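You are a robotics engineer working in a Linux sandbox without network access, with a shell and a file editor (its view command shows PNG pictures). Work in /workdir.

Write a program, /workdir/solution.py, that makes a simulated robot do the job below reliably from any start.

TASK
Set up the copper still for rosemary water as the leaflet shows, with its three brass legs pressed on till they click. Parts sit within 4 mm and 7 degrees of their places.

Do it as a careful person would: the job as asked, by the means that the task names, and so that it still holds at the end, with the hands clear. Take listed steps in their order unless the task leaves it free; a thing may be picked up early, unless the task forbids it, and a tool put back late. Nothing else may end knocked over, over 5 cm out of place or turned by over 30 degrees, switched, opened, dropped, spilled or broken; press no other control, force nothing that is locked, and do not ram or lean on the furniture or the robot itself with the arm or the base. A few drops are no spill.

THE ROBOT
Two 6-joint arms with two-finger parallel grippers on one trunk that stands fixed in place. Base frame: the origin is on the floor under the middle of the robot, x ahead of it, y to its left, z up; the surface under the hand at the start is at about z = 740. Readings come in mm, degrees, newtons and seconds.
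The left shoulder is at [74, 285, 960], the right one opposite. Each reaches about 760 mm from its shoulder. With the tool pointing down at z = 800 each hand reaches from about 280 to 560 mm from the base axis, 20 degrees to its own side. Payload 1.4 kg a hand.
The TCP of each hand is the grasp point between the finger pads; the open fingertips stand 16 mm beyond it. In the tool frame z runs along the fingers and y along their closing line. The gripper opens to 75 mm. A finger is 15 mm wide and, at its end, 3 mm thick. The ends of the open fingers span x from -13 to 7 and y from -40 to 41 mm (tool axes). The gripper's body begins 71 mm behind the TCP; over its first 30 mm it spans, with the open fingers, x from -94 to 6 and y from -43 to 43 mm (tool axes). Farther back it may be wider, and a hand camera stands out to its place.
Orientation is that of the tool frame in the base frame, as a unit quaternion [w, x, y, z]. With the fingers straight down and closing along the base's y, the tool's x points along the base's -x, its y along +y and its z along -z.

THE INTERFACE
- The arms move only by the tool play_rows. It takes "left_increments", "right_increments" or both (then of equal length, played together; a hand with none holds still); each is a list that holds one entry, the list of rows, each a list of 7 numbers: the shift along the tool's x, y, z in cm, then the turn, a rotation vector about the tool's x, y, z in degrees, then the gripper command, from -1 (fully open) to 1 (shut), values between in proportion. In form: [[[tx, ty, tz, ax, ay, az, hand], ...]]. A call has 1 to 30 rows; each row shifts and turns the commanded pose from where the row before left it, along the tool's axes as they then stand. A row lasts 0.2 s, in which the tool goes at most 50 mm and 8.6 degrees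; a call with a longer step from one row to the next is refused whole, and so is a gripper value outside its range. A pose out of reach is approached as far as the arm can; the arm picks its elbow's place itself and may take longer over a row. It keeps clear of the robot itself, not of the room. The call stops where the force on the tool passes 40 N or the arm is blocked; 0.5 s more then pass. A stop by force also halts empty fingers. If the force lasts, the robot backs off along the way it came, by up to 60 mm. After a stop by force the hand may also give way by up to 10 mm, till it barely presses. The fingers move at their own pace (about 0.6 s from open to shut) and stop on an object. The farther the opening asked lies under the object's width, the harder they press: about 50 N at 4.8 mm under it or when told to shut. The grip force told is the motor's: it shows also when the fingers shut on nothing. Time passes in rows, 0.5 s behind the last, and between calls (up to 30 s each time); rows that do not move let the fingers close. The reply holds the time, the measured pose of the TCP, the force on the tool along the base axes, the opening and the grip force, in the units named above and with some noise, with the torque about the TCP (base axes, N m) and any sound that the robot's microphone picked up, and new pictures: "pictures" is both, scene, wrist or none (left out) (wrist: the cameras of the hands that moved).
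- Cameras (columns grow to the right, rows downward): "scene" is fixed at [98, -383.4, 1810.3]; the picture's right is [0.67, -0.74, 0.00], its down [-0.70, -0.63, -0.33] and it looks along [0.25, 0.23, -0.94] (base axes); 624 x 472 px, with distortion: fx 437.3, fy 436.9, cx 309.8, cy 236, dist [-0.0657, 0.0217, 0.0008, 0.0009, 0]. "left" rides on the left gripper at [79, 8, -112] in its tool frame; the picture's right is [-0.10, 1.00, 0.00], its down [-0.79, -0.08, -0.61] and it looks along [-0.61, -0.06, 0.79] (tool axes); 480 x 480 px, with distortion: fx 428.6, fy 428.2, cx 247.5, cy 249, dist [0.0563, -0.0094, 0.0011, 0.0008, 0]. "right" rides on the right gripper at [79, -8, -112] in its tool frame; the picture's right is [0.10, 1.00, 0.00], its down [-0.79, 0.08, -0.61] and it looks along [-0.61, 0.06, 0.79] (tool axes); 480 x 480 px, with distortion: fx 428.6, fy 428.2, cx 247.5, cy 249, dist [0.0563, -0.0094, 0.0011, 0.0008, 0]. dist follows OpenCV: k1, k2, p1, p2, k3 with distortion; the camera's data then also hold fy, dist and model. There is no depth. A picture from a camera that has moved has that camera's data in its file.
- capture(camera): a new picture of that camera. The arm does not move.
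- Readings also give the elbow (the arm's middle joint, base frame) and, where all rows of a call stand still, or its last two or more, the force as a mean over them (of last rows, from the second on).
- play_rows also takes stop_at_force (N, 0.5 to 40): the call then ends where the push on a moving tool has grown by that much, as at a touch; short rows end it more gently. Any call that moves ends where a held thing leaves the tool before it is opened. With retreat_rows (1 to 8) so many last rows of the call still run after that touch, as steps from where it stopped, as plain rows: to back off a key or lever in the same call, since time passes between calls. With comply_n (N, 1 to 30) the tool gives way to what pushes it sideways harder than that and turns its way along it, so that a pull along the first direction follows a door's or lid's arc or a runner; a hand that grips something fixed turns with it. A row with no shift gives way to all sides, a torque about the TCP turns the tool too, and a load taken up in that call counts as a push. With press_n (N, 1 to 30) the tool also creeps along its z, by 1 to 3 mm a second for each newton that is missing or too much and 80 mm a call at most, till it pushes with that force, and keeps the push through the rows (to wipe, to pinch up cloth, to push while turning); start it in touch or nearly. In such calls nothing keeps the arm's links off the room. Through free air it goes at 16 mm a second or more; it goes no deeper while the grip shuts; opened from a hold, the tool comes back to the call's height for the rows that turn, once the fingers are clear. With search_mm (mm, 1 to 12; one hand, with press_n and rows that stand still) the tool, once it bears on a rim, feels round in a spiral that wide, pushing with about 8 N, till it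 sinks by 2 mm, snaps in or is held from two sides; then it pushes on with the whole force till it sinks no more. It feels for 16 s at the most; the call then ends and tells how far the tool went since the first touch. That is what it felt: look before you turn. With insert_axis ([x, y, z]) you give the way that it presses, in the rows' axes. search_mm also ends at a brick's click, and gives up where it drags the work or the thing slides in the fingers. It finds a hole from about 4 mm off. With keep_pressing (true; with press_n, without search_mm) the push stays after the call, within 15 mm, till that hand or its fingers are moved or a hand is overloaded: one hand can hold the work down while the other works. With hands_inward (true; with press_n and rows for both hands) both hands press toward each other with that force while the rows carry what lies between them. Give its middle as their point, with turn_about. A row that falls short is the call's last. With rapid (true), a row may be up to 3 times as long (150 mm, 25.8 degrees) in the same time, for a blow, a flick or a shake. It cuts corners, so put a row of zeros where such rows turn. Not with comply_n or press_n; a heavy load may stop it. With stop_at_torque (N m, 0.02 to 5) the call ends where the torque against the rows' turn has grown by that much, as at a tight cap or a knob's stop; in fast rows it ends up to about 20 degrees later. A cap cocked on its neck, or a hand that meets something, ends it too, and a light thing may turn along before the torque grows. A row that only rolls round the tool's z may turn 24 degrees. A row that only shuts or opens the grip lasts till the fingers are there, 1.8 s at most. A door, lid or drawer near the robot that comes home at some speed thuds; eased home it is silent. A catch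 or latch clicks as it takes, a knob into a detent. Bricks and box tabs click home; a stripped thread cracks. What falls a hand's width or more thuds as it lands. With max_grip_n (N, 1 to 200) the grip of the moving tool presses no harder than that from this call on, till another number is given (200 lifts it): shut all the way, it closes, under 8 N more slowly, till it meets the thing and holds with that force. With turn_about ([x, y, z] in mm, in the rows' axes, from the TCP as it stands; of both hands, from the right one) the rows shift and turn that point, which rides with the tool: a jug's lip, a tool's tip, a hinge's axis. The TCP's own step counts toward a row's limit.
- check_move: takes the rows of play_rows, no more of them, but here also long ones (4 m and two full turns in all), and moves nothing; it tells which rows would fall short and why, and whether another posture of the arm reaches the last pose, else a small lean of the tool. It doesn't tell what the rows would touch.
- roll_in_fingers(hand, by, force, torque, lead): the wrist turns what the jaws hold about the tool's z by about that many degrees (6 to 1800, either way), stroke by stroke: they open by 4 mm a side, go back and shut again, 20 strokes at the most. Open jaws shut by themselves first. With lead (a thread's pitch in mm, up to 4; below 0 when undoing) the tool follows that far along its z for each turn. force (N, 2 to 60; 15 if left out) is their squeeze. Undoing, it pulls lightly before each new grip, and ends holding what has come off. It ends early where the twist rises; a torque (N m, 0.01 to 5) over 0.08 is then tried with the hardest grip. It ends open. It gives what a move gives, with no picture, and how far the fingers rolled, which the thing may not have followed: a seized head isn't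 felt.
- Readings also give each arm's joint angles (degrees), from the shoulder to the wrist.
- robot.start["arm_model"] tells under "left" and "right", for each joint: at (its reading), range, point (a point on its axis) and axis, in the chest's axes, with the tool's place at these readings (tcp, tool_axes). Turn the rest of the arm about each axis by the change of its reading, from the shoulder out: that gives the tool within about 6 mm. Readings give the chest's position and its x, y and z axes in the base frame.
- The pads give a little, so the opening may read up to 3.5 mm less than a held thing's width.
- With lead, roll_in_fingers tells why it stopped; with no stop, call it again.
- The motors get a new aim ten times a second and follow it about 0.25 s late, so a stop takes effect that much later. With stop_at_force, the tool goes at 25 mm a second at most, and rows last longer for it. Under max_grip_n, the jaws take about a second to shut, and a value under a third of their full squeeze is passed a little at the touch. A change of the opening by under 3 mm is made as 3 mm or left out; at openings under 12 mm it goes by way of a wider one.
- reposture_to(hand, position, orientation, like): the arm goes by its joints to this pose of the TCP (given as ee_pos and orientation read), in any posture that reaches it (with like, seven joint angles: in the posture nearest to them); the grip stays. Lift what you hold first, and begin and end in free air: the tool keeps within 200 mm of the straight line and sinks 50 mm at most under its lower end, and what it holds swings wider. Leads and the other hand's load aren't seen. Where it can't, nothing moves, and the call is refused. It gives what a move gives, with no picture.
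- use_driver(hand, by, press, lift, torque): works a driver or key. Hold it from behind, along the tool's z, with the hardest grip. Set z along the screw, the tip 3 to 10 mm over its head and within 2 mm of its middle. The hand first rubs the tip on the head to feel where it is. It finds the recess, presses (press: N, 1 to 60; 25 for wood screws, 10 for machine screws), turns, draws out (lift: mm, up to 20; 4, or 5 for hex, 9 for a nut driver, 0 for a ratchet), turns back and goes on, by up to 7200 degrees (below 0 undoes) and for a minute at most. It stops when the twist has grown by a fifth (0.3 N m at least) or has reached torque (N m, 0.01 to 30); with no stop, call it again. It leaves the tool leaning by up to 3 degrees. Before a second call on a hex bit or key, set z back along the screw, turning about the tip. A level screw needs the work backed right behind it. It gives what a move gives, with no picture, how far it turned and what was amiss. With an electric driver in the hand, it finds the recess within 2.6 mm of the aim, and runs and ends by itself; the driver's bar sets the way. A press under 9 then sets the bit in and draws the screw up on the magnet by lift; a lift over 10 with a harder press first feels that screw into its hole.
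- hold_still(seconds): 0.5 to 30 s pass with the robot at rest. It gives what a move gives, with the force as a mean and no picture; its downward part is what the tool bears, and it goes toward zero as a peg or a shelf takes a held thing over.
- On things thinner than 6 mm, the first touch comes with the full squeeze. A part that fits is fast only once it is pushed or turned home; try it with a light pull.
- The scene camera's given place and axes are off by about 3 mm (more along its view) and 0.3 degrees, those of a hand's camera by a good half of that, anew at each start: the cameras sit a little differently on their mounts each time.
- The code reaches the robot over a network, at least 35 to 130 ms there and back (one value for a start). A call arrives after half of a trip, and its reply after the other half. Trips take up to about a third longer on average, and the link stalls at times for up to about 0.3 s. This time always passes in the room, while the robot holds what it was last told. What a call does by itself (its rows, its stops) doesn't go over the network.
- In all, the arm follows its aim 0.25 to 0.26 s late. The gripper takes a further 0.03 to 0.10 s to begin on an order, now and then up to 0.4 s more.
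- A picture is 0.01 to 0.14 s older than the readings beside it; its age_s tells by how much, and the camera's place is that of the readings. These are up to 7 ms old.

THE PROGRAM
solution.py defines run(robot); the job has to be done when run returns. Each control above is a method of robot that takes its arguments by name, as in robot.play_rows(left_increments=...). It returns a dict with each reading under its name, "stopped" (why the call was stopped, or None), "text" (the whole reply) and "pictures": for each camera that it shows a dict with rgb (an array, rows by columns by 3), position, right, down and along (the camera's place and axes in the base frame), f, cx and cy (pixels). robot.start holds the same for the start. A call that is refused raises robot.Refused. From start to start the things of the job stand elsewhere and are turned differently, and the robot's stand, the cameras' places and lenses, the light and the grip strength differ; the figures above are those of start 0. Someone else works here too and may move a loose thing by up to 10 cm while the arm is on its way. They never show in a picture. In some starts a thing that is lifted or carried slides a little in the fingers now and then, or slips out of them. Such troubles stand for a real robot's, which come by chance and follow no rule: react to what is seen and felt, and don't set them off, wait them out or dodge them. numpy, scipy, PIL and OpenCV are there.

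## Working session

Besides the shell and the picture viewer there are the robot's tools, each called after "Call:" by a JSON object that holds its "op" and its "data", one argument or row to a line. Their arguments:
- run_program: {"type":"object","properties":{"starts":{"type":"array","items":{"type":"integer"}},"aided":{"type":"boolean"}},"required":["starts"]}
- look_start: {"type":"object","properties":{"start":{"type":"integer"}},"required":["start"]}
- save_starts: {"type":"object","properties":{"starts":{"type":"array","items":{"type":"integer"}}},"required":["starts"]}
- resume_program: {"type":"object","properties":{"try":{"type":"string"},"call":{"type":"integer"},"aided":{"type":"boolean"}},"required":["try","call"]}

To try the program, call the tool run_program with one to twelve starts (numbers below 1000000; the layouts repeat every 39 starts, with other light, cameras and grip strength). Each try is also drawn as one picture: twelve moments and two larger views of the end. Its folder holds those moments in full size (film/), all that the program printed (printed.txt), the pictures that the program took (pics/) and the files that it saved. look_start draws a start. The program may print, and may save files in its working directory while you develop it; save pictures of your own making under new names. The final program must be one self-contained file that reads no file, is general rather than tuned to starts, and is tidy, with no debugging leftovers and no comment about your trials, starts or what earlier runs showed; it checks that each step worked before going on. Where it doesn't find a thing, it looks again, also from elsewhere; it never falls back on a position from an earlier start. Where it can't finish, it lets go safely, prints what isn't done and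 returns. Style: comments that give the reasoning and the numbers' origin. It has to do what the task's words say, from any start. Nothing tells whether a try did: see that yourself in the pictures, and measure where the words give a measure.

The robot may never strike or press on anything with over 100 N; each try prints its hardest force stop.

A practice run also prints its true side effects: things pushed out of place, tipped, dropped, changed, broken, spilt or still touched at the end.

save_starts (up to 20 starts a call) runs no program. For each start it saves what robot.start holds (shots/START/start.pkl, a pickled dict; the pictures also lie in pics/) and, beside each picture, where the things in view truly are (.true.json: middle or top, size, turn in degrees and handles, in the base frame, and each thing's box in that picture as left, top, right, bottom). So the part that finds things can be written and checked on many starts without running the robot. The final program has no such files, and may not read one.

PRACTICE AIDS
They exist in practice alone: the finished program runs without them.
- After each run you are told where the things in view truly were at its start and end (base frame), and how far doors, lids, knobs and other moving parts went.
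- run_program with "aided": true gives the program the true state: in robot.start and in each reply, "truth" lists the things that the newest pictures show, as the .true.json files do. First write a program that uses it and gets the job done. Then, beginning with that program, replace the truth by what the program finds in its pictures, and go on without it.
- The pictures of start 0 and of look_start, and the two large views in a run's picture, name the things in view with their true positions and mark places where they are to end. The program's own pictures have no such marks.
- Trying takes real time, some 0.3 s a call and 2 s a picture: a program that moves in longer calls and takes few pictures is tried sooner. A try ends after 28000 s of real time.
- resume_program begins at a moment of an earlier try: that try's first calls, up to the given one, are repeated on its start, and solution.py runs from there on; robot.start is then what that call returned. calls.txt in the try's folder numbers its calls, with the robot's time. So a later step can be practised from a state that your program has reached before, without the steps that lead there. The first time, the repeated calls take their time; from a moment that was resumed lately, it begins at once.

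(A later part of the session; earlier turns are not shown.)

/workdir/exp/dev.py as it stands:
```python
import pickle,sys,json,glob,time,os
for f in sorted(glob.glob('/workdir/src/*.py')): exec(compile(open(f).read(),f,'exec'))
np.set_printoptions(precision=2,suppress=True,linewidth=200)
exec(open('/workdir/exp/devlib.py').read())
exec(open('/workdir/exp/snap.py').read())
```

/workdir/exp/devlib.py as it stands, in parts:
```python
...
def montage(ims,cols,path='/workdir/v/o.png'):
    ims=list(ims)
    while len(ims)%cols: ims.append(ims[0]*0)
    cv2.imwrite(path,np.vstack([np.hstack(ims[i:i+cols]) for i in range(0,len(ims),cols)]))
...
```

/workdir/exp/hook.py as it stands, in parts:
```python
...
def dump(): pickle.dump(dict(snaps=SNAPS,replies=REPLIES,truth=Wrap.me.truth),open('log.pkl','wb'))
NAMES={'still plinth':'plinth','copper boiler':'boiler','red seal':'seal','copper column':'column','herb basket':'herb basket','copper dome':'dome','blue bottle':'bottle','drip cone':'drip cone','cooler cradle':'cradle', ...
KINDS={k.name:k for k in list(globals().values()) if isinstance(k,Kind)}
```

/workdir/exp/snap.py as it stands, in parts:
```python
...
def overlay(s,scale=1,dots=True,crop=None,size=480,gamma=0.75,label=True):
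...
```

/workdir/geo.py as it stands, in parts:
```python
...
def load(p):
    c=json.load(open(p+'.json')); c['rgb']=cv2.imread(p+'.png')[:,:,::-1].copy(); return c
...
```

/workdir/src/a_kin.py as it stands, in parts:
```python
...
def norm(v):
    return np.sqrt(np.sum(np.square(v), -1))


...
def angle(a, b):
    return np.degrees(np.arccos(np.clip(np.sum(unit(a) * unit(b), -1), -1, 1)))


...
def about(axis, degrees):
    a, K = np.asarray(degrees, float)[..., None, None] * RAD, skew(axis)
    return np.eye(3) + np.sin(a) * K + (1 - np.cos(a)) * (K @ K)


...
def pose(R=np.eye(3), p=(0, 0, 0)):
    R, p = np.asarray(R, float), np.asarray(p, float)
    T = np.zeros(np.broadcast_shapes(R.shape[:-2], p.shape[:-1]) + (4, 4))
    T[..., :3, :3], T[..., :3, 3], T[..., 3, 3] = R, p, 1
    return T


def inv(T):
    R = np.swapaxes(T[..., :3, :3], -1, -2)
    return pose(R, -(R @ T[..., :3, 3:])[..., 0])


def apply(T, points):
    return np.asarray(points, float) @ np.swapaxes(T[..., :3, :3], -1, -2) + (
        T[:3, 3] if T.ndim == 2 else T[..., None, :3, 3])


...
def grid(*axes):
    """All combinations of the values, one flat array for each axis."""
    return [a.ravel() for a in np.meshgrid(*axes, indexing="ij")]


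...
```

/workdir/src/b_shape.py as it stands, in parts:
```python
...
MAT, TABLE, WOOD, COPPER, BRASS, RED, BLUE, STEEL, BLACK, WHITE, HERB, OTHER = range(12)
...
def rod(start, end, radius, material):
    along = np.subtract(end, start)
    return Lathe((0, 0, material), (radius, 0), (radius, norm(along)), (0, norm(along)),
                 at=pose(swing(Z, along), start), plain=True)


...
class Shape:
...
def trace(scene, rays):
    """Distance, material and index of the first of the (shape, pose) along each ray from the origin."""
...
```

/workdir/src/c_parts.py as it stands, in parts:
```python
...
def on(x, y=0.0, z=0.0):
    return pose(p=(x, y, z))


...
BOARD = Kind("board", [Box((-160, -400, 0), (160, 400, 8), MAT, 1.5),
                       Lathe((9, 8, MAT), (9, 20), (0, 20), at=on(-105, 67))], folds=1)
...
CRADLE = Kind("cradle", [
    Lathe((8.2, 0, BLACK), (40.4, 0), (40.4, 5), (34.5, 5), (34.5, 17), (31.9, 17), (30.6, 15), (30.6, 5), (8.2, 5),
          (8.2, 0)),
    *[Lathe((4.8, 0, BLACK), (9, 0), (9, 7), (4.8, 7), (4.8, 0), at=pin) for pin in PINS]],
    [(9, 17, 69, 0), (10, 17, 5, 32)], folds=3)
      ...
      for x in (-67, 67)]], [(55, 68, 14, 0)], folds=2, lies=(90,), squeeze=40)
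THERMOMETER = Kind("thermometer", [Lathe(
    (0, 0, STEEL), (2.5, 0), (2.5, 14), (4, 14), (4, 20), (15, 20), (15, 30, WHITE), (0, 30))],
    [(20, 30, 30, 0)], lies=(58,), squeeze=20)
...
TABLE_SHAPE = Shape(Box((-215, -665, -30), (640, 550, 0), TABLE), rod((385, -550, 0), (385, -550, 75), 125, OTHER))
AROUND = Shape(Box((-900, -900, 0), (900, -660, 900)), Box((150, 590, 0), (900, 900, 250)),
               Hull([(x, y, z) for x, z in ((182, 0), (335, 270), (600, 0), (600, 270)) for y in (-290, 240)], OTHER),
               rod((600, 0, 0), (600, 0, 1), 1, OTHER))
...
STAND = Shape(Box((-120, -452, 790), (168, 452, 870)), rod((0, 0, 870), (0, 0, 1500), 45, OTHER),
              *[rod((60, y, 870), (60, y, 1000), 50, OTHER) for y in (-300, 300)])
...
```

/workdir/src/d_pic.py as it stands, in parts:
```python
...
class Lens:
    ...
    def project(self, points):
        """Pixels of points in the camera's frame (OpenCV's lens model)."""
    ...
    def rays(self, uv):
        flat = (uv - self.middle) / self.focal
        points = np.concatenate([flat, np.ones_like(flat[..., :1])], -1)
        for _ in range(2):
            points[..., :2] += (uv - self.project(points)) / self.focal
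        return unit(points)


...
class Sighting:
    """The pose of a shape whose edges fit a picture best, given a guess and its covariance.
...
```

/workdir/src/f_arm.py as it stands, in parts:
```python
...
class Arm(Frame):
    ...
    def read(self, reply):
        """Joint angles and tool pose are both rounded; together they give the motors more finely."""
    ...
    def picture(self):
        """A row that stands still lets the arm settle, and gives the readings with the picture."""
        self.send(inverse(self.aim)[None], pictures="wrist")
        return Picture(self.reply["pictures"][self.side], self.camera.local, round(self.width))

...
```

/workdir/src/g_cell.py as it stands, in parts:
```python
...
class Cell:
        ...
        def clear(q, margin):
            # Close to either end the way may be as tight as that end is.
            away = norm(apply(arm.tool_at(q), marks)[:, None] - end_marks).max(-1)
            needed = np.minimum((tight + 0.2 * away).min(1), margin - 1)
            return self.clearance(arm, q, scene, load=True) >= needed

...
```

View /workdir/v/o.png

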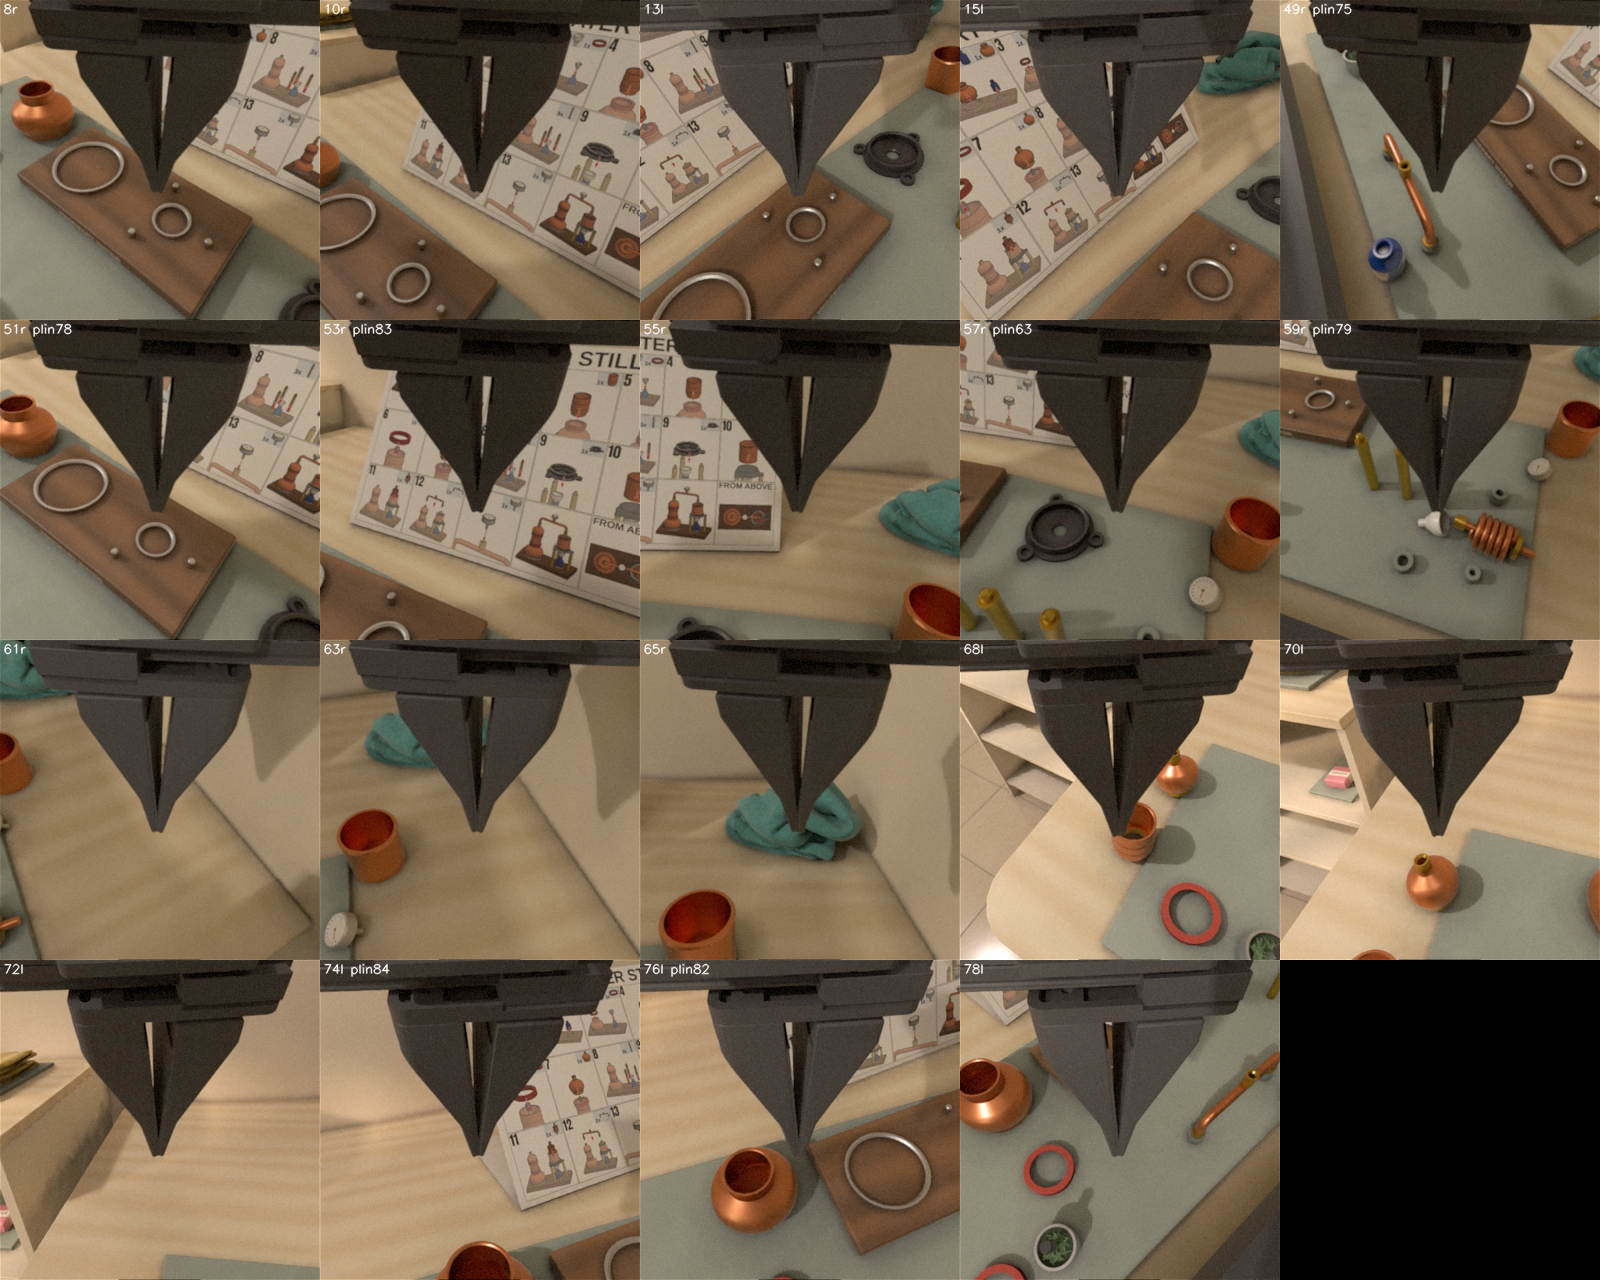

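```bash
cd /workdir; cat exp/ba.py exp/f1.py; cat > exp/col1.py <<'E'
exec(open('/workdir/exp/dev.py').read())
# label pixels of the raster pictures by material, from the truth refined by outline fits
def things_of(L):
    out=[];T=L['truth']
    if not any(t['name']=='still kit board' for t in T):
        p=[t for t in T if t['name']=='arched pipe'][0]['centre'];T=T+[dict(name='still kit board',centre=[p[0]+105,p[1],744],yaw=-90,tilt=0)]
    for t in T:
        if t['name'] not in NAMES: continue
        k=KINDS[NAMES[t['name']]];c=np.array(t['centre'])
        if k is BOARD: out.append((k,on(c[0],c[1],740),0))
        else:
            R=about(Z,t['yaw']);out.append((k,pose(R,c-R@k.shape.centre*([0,0,1] if k is CRADLE else 1)),t['tilt']))
    return out
if __name__=='__main__':
  data={}
  for run in sorted(glob.glob('/workdir/runs/013_*')):
    L=load(run);th=things_of(L)
    for s in L['snaps']:
        if s['tag']!='raster': continue
        pic=picture(s);C=inv(s['cam']);sc=[];ok=[]
        board=[T for k,T,_ in th if k is BOARD][0]
        for k,T,tilt in th:
            T=C@T;good=k is BOARD
            if tilt<2 and k is not BOARD and k is not THERMOMETER:
                S=Sighting(pic,k.shape,T,np.diag([2,2,1,1,1,1 if k.folds else .1])**2.,[(k2.shape,C@T2) for k2,T2,_ in th if k2 is not k and k2 is not BOARD]+[(BOARD.shape,C@board),(TABLE_SHAPE,C@board)])
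                if S.visible and S.quality>0.5: T=S.pose;good=True
            sc.append((k.shape,T) if good else (Shape(rod(k.shape.centre-Z*k.shape.radius,k.shape.centre+Z*k.shape.radius,k.shape.radius,OTHER)),T));ok.append(k.name)
        sc+=[(TABLE_SHAPE,C@board),(AROUND,C@board),(STAND,C)];ok+=['table','around','stand']
        u,v=grid(np.arange(4,476,2),np.arange(4,476,2));uv=np.c_[u,v].astype(float)
        d,m,i=trace(sc,pic.rays(uv));lab=(i*16+m).reshape(236,236).astype(np.float32)
        same=(cv2.erode(lab,np.ones((3,3)))==cv2.dilate(lab,np.ones((3,3)))).ravel()&pic.clear(uv)&(m!=OTHER)
        for key in set(zip(i[same],m[same])):
            sel=np.flatnonzero(same&(i==key[0])&(m==key[1]));sel=sel[::1+len(sel)//400]
            data.setdefault((ok[key[0]],key[1]),[]).append((run[-2:],s['side'],pic.colour[v[sel],u[sel]],pic.grey))
  pickle.dump(data,open('/tmp/col.pkl','wb'))
  MN='MAT TABLE WOOD COPPER BRASS RED BLUE STEEL BLACK WHITE HERB'.split()
  for key in sorted(data,key=lambda k:k[1]):
    c=np.concatenate([x[2] for x in data[key]]);p=np.percentile(c,[5,16,50,84,95],axis=0)
    print('%-12s %-6s %6d'%(key[0],MN[key[1]],len(c)),p[:,0],p[:,1],p[:,2])
E
time python exp/col1.py
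```

```text
exec(open('/workdir/exp/dev.py').read())
def body_of(a):
    T,w,q,par=a;points=apply(par,forward(q)[1])
    return [(hand_shape(round(w)),T)]+[(LINKS[j-1],pose(swing(Z,points[j+1]-points[j]),points[j])) for j in (1,2,3)]
def others_of(s,skip):
    K=inv(s['cam']);sc=[(KINDS[n].shape,T) for i,(n,T) in enumerate(s['things']) if i!=skip]
    sc+=[(TABLE_SHAPE,T) for n,T in s['things'] if n=='board']+body_of(s['arms'][s['side']=='left'])
    return [(sh,K@T) for sh,T in sc]
def views_of(runs,name,keep=lambda s:True):
    V=[]
    for r in runs:
        for s in load(r)['snaps']:
            for g in s['sights']:
                if g['name']==name and keep(s): V.append(dict(s=s,pic=picture(s),T0=g['pose'],T=g['pose'],others=others_of(s,g['i']),i=g['i']))
    return V
def fit(model,P,V,fixed=(),widths=(4,3,2.5,2,1.5,1.2,1,.9,.8,.8,.7,.7),prior=1.5,sd=(2.5,2.5,2.5,2.5,2.5,.1)):
    P=dict(P);keys=[k for k in P if k not in fixed];P0=dict(P);Si=np.diag(np.r_[sd,0.3]**-2.)
    for width in widths:
        sh=model(**P);pert=[]
        for k in keys:
            for eps in (1e-4,-1e-4):
                s2=model(**{**P,k:P[k]+eps})
                if len(s2.points)==len(sh.points) and len(s2.limb_strip)==len(sh.limb_strip): break
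            else: s2=None
            pert.append((s2,eps))
        D=[]
        for v in V:
            o=Outline(v['pic'],sh,v['T'],v['others'],1200);v['o']=o
            if len(o)<14: continue
            off,mer=o.candidates(v['pic'],max(3.5,2.5*width));J=np.c_[o.jacobian(v['pic'],v['T']),-np.diff(1.0*o.own,axis=0).T]
            eye=-v['T'][:3,3]@v['T'][:3,:3];base=sh.edges(eye)[0][o.source]
            G=np.array([np.sum(J[:,:3]*((s2.edges(eye)[0][o.source]-base)/eps),1) if s2 is not None else np.zeros(len(base)) for s2,eps in pert]).T
            D.append(dict(v=v,o=o,off=off,mer=mer,J=J,G=G,x=np.zeros(7),x0=np.r_[gap(v['T0'],v['T']),0]))
        d=np.zeros(len(keys))
        for inner in range(5):
            A=np.eye(len(keys))/prior**2;b=np.array([P0[k]-P[k] for k in keys])/prior**2
            for e in D:
                share=e['mer']*np.exp(-.5*((e['off']-(e['J']@e['x']+e['G']@d)[:,None])/width)**2);share/=share.sum(1,keepdims=True)+.1
                w=e['o'].weight/width**2/2;W=w*share.sum(1);y=w*np.sum(share*e['off'],1);J,G=e['J'],e['G']
                e['Hp']=J.T@(W[:,None]*J)+Si;e['Hx']=G.T@(W[:,None]*J);e['bp']=J.T@y-Si@e['x0']
                A+=G.T@(W[:,None]*G)-e['Hx']@np.linalg.solve(e['Hp'],e['Hx'].T);b+=G.T@y-e['Hx']@np.linalg.solve(e['Hp'],e['bp'])
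                e['v']['found']=share.sum(1);e['v']['q']=np.average(share.sum(1),weights=e['o'].weight)
            d=np.linalg.solve(A,b)
            for e in D: e['x']=np.linalg.solve(e['Hp'],e['bp']-e['Hx'].T@d)
        for e in D: e['v']['T']=stepped(e['v']['T'],e['x'][:6]);e['v']['fat']=e['x'][6]
        for k,x in zip(keys,d): P[k]+=float(np.clip(x,-1.5,1.5))
    sdv=np.sqrt(np.diag(np.linalg.inv(A)))
    print('dict('+','.join(f'{k}={P[k]:.1f}' for k in P)+')','weak:',[k for k,s in zip(keys,sdv) if s>0.25],'q',np.round(np.percentile([e['v']['q'] for e in D],[0,25,50,100]),2),'fat %.2f'%np.mean([e['v']['fat'] for e in D]),'range bias %.2f'%np.mean([norm(e['v']['T'][:3,3])-norm(e['v']['T0'][:3,3]) for e in D]))
    return P
def tiles(V,idx,size=380):
    out=[]
    for i in idx:
        v=V[i];s=dict(v['s'])
        if 'found' not in v or len(v['found'])!=len(v['o']): continue
        s['sights']=[dict(name='q',q=v['q'],uv=v['pic'].project(apply(v['T'],v['o'].local)),found=v['found'])];out.append(overlay(s,crop=around(s),size=size))
    return out
exec(open('/workdir/exp/ba.py').read());exec(open('/workdir/exp/models.py').read())
ims=[]
for name in sys.argv[1:]:
    model,P,fixed=M[name]
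    V=views_of(['012_start22','012_start15'],name,lambda s:name!='seal' or s['tag']=='pick seal' and s['width']>50 or s['tag']=='pick seal' and s['width']<3)
    if name=='coil': V=V[:-1]
    print(name,len(V),end=' ');fit(model,P,V,fixed,sd=(2.5,2.5,2.5,3,3,3 if name in('pipe','cradle') else .1))
    t=tiles(V,[0,2,8,10,12][:len(V)] if len(V)>12 else range(5),380);ims+=t+[t[0]*0]*(5-len(t))
montage(ims,5,'/workdir/v/%s.png'%sys.argv[1][:3])
board        MAT     59150 [0.47 0.67 1.   1.31 1.44] [-0.16 -0.15 -0.11 -0.08 -0.05] [-0.11 -0.08  0.    0.08  0.12]
table        TABLE   68467 [0.79 1.   1.33 1.65 1.77] [0.   0.02 0.06 0.11 0.13] [0.01 0.05 0.12 0.22 0.27]
plinth       WOOD    29731 [-0.1   0.16  0.54  0.81  0.92] [0.19 0.22 0.26 0.3  0.33] [0.07 0.13 0.21 0.32 0.39]
boiler       COPPER  17685 [-0.4   0.07  0.58  1.04  1.5 ] [0.32 0.43 0.56 0.68 1.37] [0.21 0.33 0.52 0.67 0.79]
pipe         COPPER   8322 [0.24 0.47 0.88 1.34 1.62] [0.32 0.43 0.55 0.6  0.63] [0.18 0.29 0.5  0.63 0.71]
coil         COPPER   3418 [-0.51 -0.18  0.35  0.71  0.96] [0.44 0.55 0.63 0.87 1.07] [0.33 0.48 0.65 0.79 0.94]
dome         COPPER   4127 [0.1  0.25 0.6  0.98 1.54] [0.33 0.47 0.59 0.63 0.66] [0.25 0.43 0.59 0.7  0.75]
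column       COPPER   5331 [-0.29  0.01  0.57  0.98  1.13] [0.43 0.5  0.61 0.94 1.13] [0.33 0.44 0.6  0.94 1.13]
cooler       COPPER   7668 [-0.41 -0.15  0.14  0.44  0.67] [0.43 0.49 0.69 1.71 2.  ] [0.22 0.46 0.66 0.95 1.29]
pipe         BRASS    2184 [0.05 0.26 0.62 0.93 1.34] [0.07 0.13 0.23 0.34 0.48] [0.46 0.71 1.01 1.35 1.54]
leg          BRASS   12040 [-0.08  0.03  0.27  0.53  0.7 ] [0.03 0.08 0.14 0.28 0.37] [0.39 0.66 1.11 1.43 1.7 ]
coil         BRASS     802 [-0.55 -0.24  0.14  0.48  0.66] [0.24 0.33 0.45 0.67 0.8 ] [0.75 1.07 1.33 1.51 1.62]
dome         BRASS     424 [-0.28 -0.02  0.34  0.64  0.92] [0.17 0.26 0.36 0.61 0.7 ] [0.88 1.13 1.35 1.57 1.72]
column       BRASS     344 [-0.19  0.    0.37  0.61  0.72] [0.19 0.3  0.37 0.6  0.77] [0.77 0.88 1.11 1.35 1.45]
seal         RED     13221 [-0.08  0.25  0.58  1.02  1.11] [0.83 0.89 0.97 1.02 1.06] [-0.05  0.02  0.13  0.2   0.25]
bottle       BLUE     3829 [-0.63 -0.08  0.34  0.62  0.84] [-0.81 -0.5  -0.24 -0.12 -0.03] [-1.09 -0.91 -0.6  -0.32 -0.19]
plinth       STEEL    4012 [0.95 1.1  1.3  1.5  1.66] [-0.06 -0.03 -0.01  0.02  0.04] [-0.17 -0.14 -0.08 -0.03  0.04]
herb basket  STEEL    3700 [0.31 0.51 0.74 1.02 1.2 ] [-0.18 -0.16 -0.11 -0.05 -0.01] [-0.13 -0.1   0.02  0.06  0.09]
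cradle       BLACK   12953 [-1.32 -0.93 -0.32  0.    0.19] [-0.08 -0.04  0.01  0.04  0.07] [-0.15 -0.09  0.    0.07  0.12]
herb basket  BLACK     965 [-0.38 -0.24 -0.07  0.19  0.64] [-0.1  -0.08 -0.03  0.01  0.03] [-0.17 -0.05  0.    0.05  0.09]
drip cone    WHITE    5406 [0.14 0.32 0.66 1.05 1.25] [-0.05 -0.03 -0.    0.02  0.04] [-0.07 -0.04  0.01  0.06  0.1 ]
herb basket  HERB     3797 [-0.53 -0.26  0.1   0.47  0.69] [-0.36 -0.33 -0.28 -0.23 -0.19] [0.16 0.22 0.35 0.42 0.48]
real	0m33.954s
user	0m57.918s
sys	0m2.811s
```

```bash
cd /workdir; cat > /tmp/a.py <<'E'
exec(open('/workdir/exp/dev.py').read())
D=pickle.load(open('/tmp/col.pkl','rb'))
runs=sorted({x[0] for x in D[('board',0)]})
for r in runs:
  for side in ('left','right'):
    row=[]
    for key in (('board',MAT),('table',TABLE),('plinth',WOOD),('cradle',BLACK),('drip cone',WHITE)):
        m=np.array([np.median(x[2],0) for x in D[key] if x[0]==r and x[1]==side and len(x[2])>30])
        row.append('%s %s'%(m.mean(0).round(2),m.std(0).round(2)[:0]) if len(m) else '-')
    g=np.array([x[3] for x in D[('board',0)] if x[0]==r and x[1]==side])
    m=np.array([np.median(x[2],0) for x in D[('board',0)] if x[0]==r and x[1]==side and len(x[2])>30])
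    w=np.array([np.std(x[2],0) for x in D[('board',0)] if x[0]==r and x[1]==side and len(x[2])>30])
    print(r,side[0],'grey',g.mean(0),'matsd',m.std(0),w.mean(0),' '.join(row).replace('[]',''))
ims=[]
for run in sorted(glob.glob('/workdir/runs/013_*')):
    L=load(run);ims.append(overlay([s for s in L['snaps'] if s['tag']=='raster'][5],size=400,dots=False,gamma=1))
montage(ims,4)
E
python /tmp/a.py
```

```text
12 l grey [3.84 0.11 0.18] matsd [0.08 0.   0.02] [0.16 0.01 0.02] [ 0.86 -0.1   0.05]  [1.31 0.05 0.15]  [0.03 0.29 0.32]  - -
12 r grey [3.38 0.15 0.25] matsd [0.22 0.02 0.06] [0.2  0.02 0.07] [ 1.08 -0.13 -0.03]  [1.3  0.06 0.12]  [0.8  0.23 0.14]  [-0.36  0.01 -0.01]  [ 0.56 -0.02 -0.02] 
14 l grey [3.42 0.13 0.19] matsd [0.03 0.03 0.06] [0.14 0.01 0.02] [ 1.09 -0.12  0.02]  [1.55 0.04 0.13]  [0.27 0.31 0.38]  - -
14 r grey [3.43 0.09 0.2 ] matsd [0.21 0.02 0.06] [0.19 0.02 0.07] [ 1.2  -0.11 -0.  ]  [1.46 0.07 0.13]  [0.65 0.25 0.2 ]  [-0.03 -0.   -0.02]  [ 0.8  -0.01  0.  ] 
23 l grey [3.43 0.16 0.26] matsd [0.2  0.03 0.06] [0.13 0.01 0.02] [ 1.2  -0.14 -0.04]  [1.51 0.04 0.1 ]  [0.43 0.29 0.3 ]  - -
23 r grey [3.27 0.16 0.32] matsd [0.25 0.03 0.08] [0.22 0.02 0.06] [ 1.05 -0.13 -0.06]  [1.34 0.06 0.08]  [0.73 0.23 0.14]  [ 0.02 -0.01 -0.08]  [ 0.66 -0.01  0.01] 
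27 l grey [3.4  0.1  0.19] matsd [0.17 0.02 0.05] [0.11 0.01 0.01] [ 1.2  -0.13 -0.03]  [1.48 0.05 0.11]  [0.39 0.29 0.29]  - -
27 r grey [3.37 0.06 0.18] matsd [0.24 0.01 0.05] [0.21 0.02 0.06] [ 1.01 -0.11 -0.02]  [1.32 0.08 0.12]  [0.68 0.26 0.18]  [-0.23 -0.   -0.04]  [0.44 0.01 0.03] 
30 l grey [3.66 0.09 0.14] matsd [0.28 0.04 0.07] [0.13 0.02 0.02] [ 0.95 -0.08  0.07]  [1.29 0.09 0.21]  [0.12 0.34 0.38]  - -
30 r grey [3.57 0.08 0.15] matsd [0.29 0.03 0.07] [0.22 0.02 0.07] [ 0.85 -0.07  0.07]  [1.23 0.11 0.21]  [0.45 0.27 0.25]  [-0.47  0.03  0.06]  [0.36 0.02 0.06] 
35 l grey [3.55 0.16 0.21] matsd [0.29 0.03 0.06] [0.16 0.02 0.02] [ 1.02 -0.11 -0.  ]  [1.32 0.07 0.14]  [0.38 0.3  0.31]  - -
35 r grey [3.35 0.15 0.25] matsd [0.28 0.03 0.07] [0.19 0.02 0.05] [ 1.07 -0.12 -0.03]  [1.22 0.08 0.14]  [0.76 0.24 0.16]  [-0.02 -0.02 -0.09]  -
36 l grey [3.74 0.1  0.13] matsd [0.2  0.01 0.03] [0.11 0.01 0.01] [ 0.78 -0.09  0.05]  [1.23 0.07 0.14]  [0.05 0.32 0.38]  - -
36 r grey [ 3.22 -0.02  0.17] matsd [0.26 0.02 0.07] [0.15 0.01 0.03] [ 1.03 -0.09 -0.01]  [1.29 0.1  0.14]  [0.76 0.27 0.16]  [-0.43  0.03  0.06]  [0.67 0.01 0.01] 
38 l grey [3.78 0.13 0.15] matsd [0.08 0.01 0.03] [0.15 0.01 0.02] [ 0.95 -0.1   0.04]  [1.45 0.04 0.1 ]  [0.07 0.3  0.34]  - -
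38 r grey [3.58 0.17 0.23] matsd [0.27 0.02 0.06] [0.22 0.01 0.03] [ 0.9  -0.12 -0.  ]  [1.36 0.05 0.12]  [0.56 0.24 0.2 ]  [-0.49  0.03  0.06]  [ 0.87 -0.02 -0.01] 
t1 l grey [3.56 0.17 0.16] matsd [0.09 0.02 0.03] [0.12 0.01 0.01] [ 0.94 -0.1   0.05]  [1.42 0.04 0.14]  [0.1  0.31 0.36]  - -
t1 r grey [3.44 0.14 0.22] matsd [0.24 0.02 0.07] [0.16 0.01 0.02] [ 1.   -0.11 -0.  ]  [1.36 0.07 0.13]  [0.6  0.24 0.19]  [-0.41  0.01 -0.01]  [ 0.73 -0.    0.03] 
t3 l grey [3.92 0.07 0.16] matsd [0.18 0.01 0.03] [0.12 0.01 0.01] [ 0.89 -0.1   0.05]  [1.38 0.05 0.13]  - - -
t3 r grey [3.55 0.11 0.24] matsd [0.25 0.02 0.06] [0.17 0.02 0.05] [ 1.03 -0.11 -0.01]  [1.27 0.07 0.13]  [0.64 0.24 0.18]  [-0.27  0.02  0.02]  [ 1.04 -0.02 -0.03] 
t7 l grey [3.49 0.13 0.24] matsd [0.19 0.02 0.07] [0.12 0.01 0.01] [ 0.98 -0.13 -0.02]  [1.46 0.03 0.08]  [-0.08  0.31  0.38]  - -
t7 r grey [3.44 0.11 0.26] matsd [0.23 0.02 0.06] [0.18 0.01 0.03] [ 0.92 -0.14 -0.04]  [1.28 0.05 0.1 ]  [0.3  0.25 0.22]  [-0.2  -0.04 -0.06]  [0.62 0.   0.  ] 
t9 l grey [3.52 0.14 0.23] matsd [0.2  0.03 0.06] [0.14 0.01 0.01] [ 1.19 -0.14 -0.01]  [1.5  0.04 0.11]  [0.27 0.27 0.3 ]  - -
t9 r grey [3.2  0.15 0.26] matsd [0.3  0.03 0.08] [0.27 0.07 0.13] [ 1.1  -0.13 -0.03]  [1.29 0.05 0.11]  [0.74 0.24 0.16]  - -
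```

View /workdir/v/o.png

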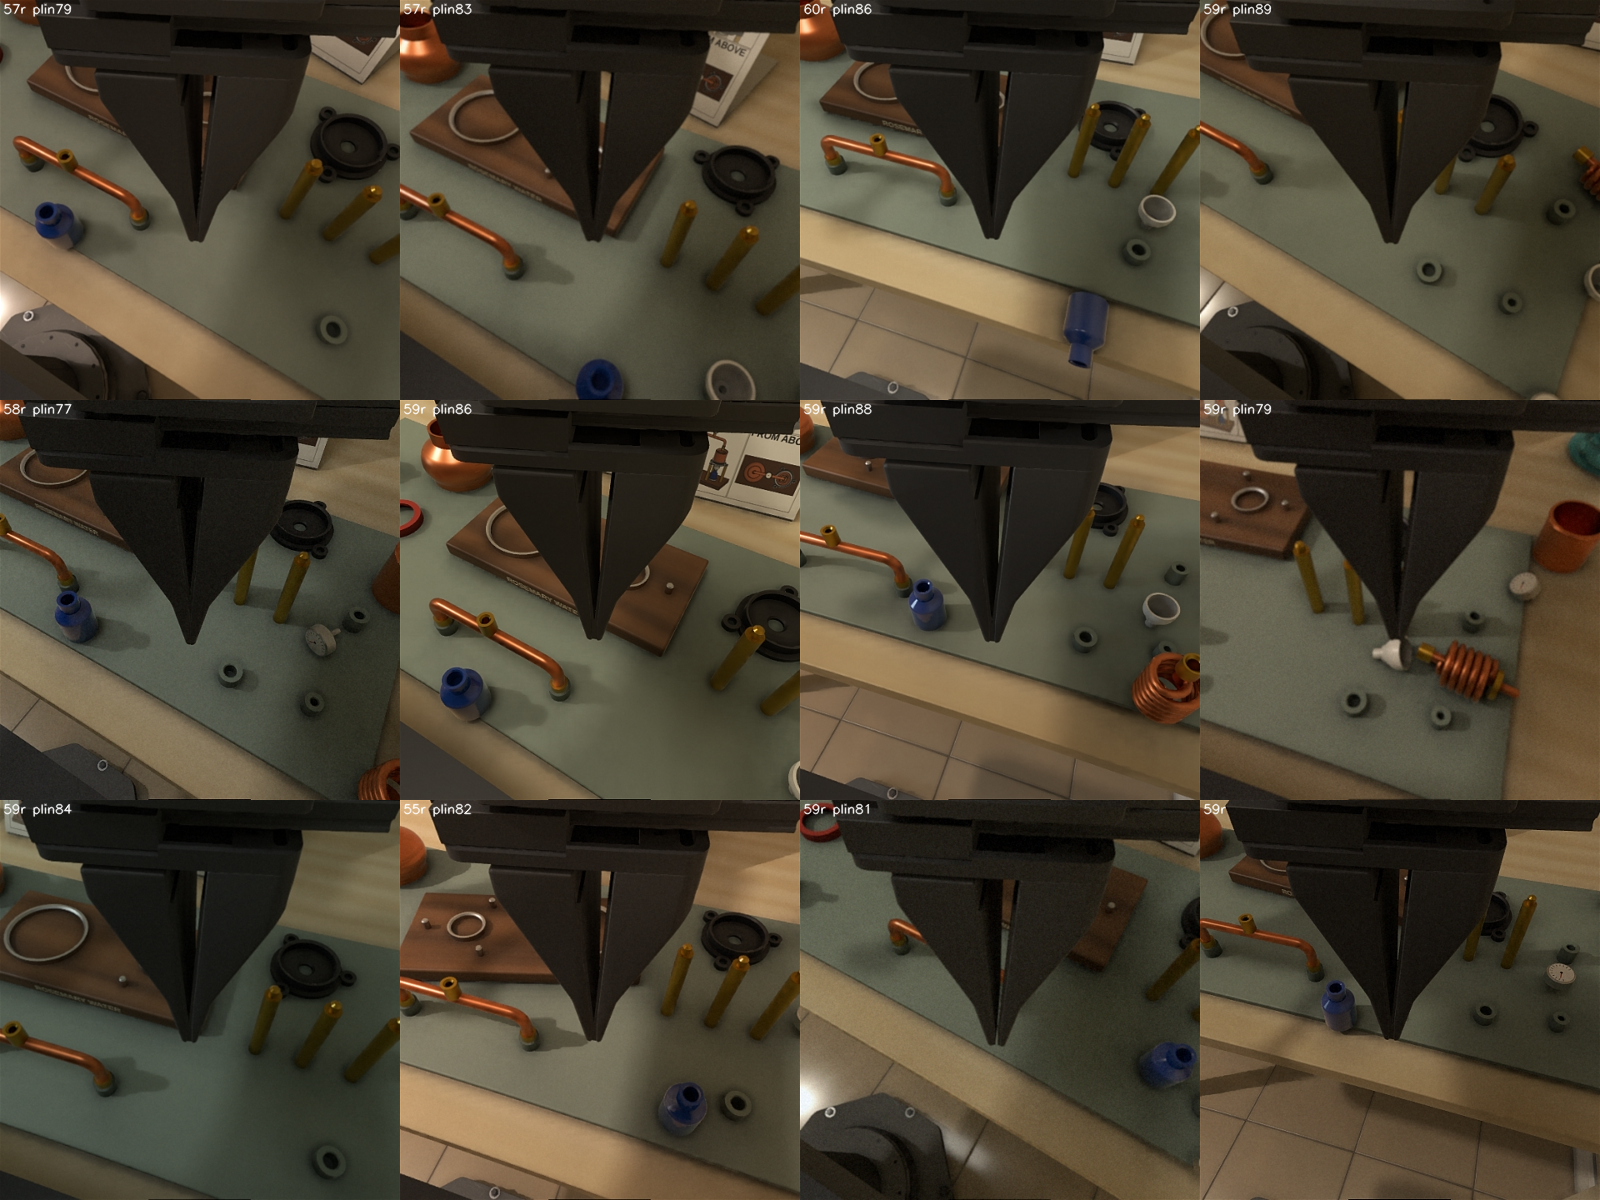

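```bash
cd /workdir; cat > /tmp/a.py <<'E'
exec(open('/workdir/exp/dev.py').read())
ims=[]
for name,w in (('dial thermometer',60),('drip cone',60)):
  rows=[]
  for run in sorted(glob.glob('/workdir/runs/01[23]_*')):
    L=load(run);t=[t for t in L['truth'] if t['name']==name]
    if not t: continue
    t=t[0]
    for s in L['snaps']:
        if s['tag'] in('first',): continue
        if run[-11:-8]=='012' and not s['tag'].endswith('thermometer'): continue
        p=apply(inv(s['cam']),np.array(t['centre']))
        if p[2]<50: continue
        d=json.load(open(s['file']+'.json'));d['rgb']=np.zeros((480,480,3));uv=Lens(d).project(p)
        if 30<uv[0]<450 and 30<uv[1]<(230 if 140<uv[0]<340 else 330):
            el=90-angle(s['cam'][:3,3]-t['centre'],Z)
            rows.append((norm(p)+el*2,s,uv,428*w/p[2],run[-2:],t['tilt'],el))
  rows.sort(key=lambda r:r[0])
  for r in rows[:14]:
    im=overlay(r[1],dots=False,crop=(r[2][0]-r[3]/2,r[2][1]-r[3]/2,r[3]),size=220,gamma=0.6,label=False)
    cv2.putText(im,'%s T%.0f el%.0f'%r[4:],(3,13),0,0.42,(255,255,255),1);ims.append(im)
montage(ims,7)
L=load('013_start35')
for t in L['truth']: print(t['name'],t['size'],t['tilt'])
E
python /tmp/a.py
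```

```text
still plinth [270.0, 130.0, 32.0] 0
copper boiler [96.0, 96.0, 70.0] 0
red seal [58.0, 58.0, 11.0] 0
copper column [50.0, 50.0, 62.0] 0
herb basket [41.0, 41.0, 64.0] 0
red seal [58.0, 58.0, 11.0] 0
copper dome [58.0, 58.0, 62.0] 15
blue bottle [34.0, 34.0, 54.0] 0
drip cone [32.0, 30.0, 33.0] 66
cooler cradle [96.0, 97.0, 17.0] 0
copper cooler [60.0, 60.0, 60.0] 0
copper coil [44.0, 42.0, 93.0] 89
arched pipe [149.0, 15.0, 68.0] 0
dial thermometer [30.0, 30.0, 30.0] 35
brass leg [14.0, 14.0, 101.0] 0
brass leg [14.0, 14.0, 101.0] 0
```

View /workdir/v/o.png

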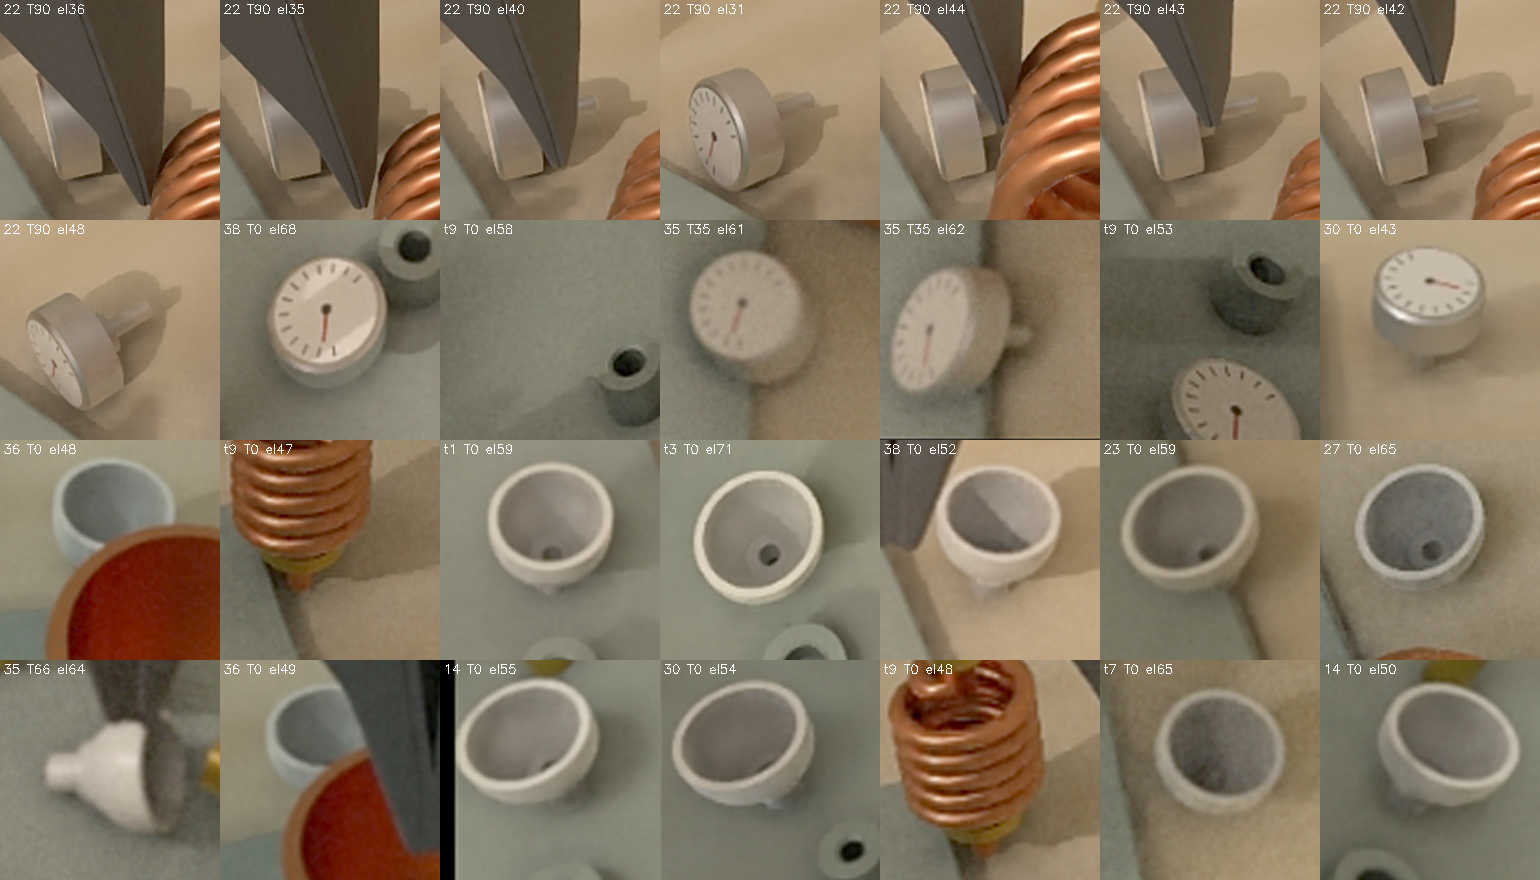

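```bash
cd /workdir; head -40 runs/013_start9/log.txt; cat > /tmp/a.py <<'E'
exec(open('/workdir/exp/dev.py').read())
L=load('013_start9')
S=[s for s in L['snaps'] if s['tag']=='calib']
montage([overlay(s,size=400) for s in S[:8]],4)
E
python /tmp/a.py; grep -c chi runs/013_*/log.txt
```

```text
[17 43] view [-38.  22. 105.  14.  81.  41.]
[18 43]   see l plinth q 0.77 n 505 [-15.  -12.9 -30.7  -4.    1.3   0.5]
[19 50] view [ -52.   47.   59.   53.   60. -101.]
[20 50]   see l plinth q 0.81 n 501 [-3.6 -1.   6.2 -0.   0.6  0.2]
[21 53] view [-37.  26.  97.  22.  86. -54.]
[22 54]   see l plinth q 0.78 n 493 [-0.  -0.8 -0.1 -0.5  0.1 -0.1]
[24 59] view [-53.  48.  59.  53.  54.  -7.]
[25 60]   see l plinth q 0.82 n 502 [ 1.   0.8  0.3 -0.1  0.  -0.1]
[27 64] view [-29.  42.  47.  73.  99. -38.]
[28 65]   see l plinth q 0.83 n 467 [-0.5  0.9  1.2  0.1  0.   0.1]
[30 71] view [-33.  31.  65.  57.  87.  57.]
[31 72]   see l plinth q 0.82 n 455 [-1.5  0.3 -0.3  0.1  0.1  0.1]
[33 81] view [ 31.  11. 119.  13. 100. -37.]
[34 82]   see r plinth q 0.52 n 485 [  4.6  -2.4 -15.6  -3.3   3.    1.5]
[35 87] view [ 37.  36.  55.  72. 105. 103.]
[36 88]   see r plinth q 0.83 n 457 [ 9.1 -7.6  7.6  2.  -2.1 -4.6]
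[36 88]     chi 111
[37 90] view [ 35.  16. 110.  18. 114.  67.]
[38 91]   see r plinth q 0.54 n 501 [-1.8 -4.3 -1.4 -0.3  0.1  0.1]
[40 96] view [ 16.  33.  53.  76.  88. -32.]
[41 97]   see r plinth q 0.21 n 479 [-4.1 -6.6  2.2 -0.5  0.6  0.1]
[43 101] view [ 47.  51.  55.  66. 135.  27.]
[44 102]   see r plinth q 0.31 n 486 [-7.1  5.6  3.3  1.2  0.8  0.4]
[46 106] view [ 12.  15. 108.  22.  77.  20.]
[47 107]   see r plinth q 0.18 n 490 [ 4.7 -0.3 -6.6 -0.4 -0.5 -0.4]
[49 112]   see r plinth q 0.17 n 21 [-2.7  1.8  1.9  0.2  0.3  0.1]
[49 112] 270 0 [55. 25. 84. 74. 98. -4.] [ 214.  -99. 1070.]
[51 115]   see r plinth q 0.78 n 473 [-5.6  2.4  2.8  1.  -0.7  1.2]
[51 115]     chi 58
[51 115] 440 0 [37. 33. 69. 70. 96.  1.] [ 304. -106. 1047.]
[53 118]   see r plinth q 0.23 n 475 [ 0.2 -2.3 -2.5 -0.4 -0.1  0. ]
[53 118] 610 0 [30. 23. 86. 43. 99.  3.] [ 330. -124. 1007.]
[55 121]   see r plinth q 0.20 n 491 [ 6.3 -0.9 -4.3 -0.2 -0.6 -0.3]
[55 121] 610 -240 [ 10.   7. 104.  39. 101.   6.] [ 303. -239. 1008.]
[57 124]   see r plinth q 0.21 n 469 [ 3.5  5.6  2.7  0.6 -0.5 -0.2]
[57 124] 440 -240 [ 8. 12. 96. 62. 96. -4.] [ 275. -274. 1044.]
[59 126] 270 -240 [ 15.  -9. 117.  72.  97.   3.] [ 155. -264. 1071.]
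[61 130] 270 -480 [-39.   5. 100.  72.  93.  -3.] [ 177. -411. 1069.]
[63 133] 440 -480 [-25.  19.  81.  66.  95.  -1.] [ 287. -410. 1046.]
[65 135] 610 -480 [-14.  14.  94.  41.  99.   7.] [ 331. -355. 1006.]
runs/013_start1/log.txt:5
runs/013_start12/log.txt:1
runs/013_start14/log.txt:0
runs/013_start23/log.txt:0
runs/013_start27/log.txt:0
runs/013_start3/log.txt:0
runs/013_start30/log.txt:0
runs/013_start35/log.txt:0
runs/013_start36/log.txt:0
runs/013_start38/log.txt:0
runs/013_start7/log.txt:0
runs/013_start9/log.txt:2
```

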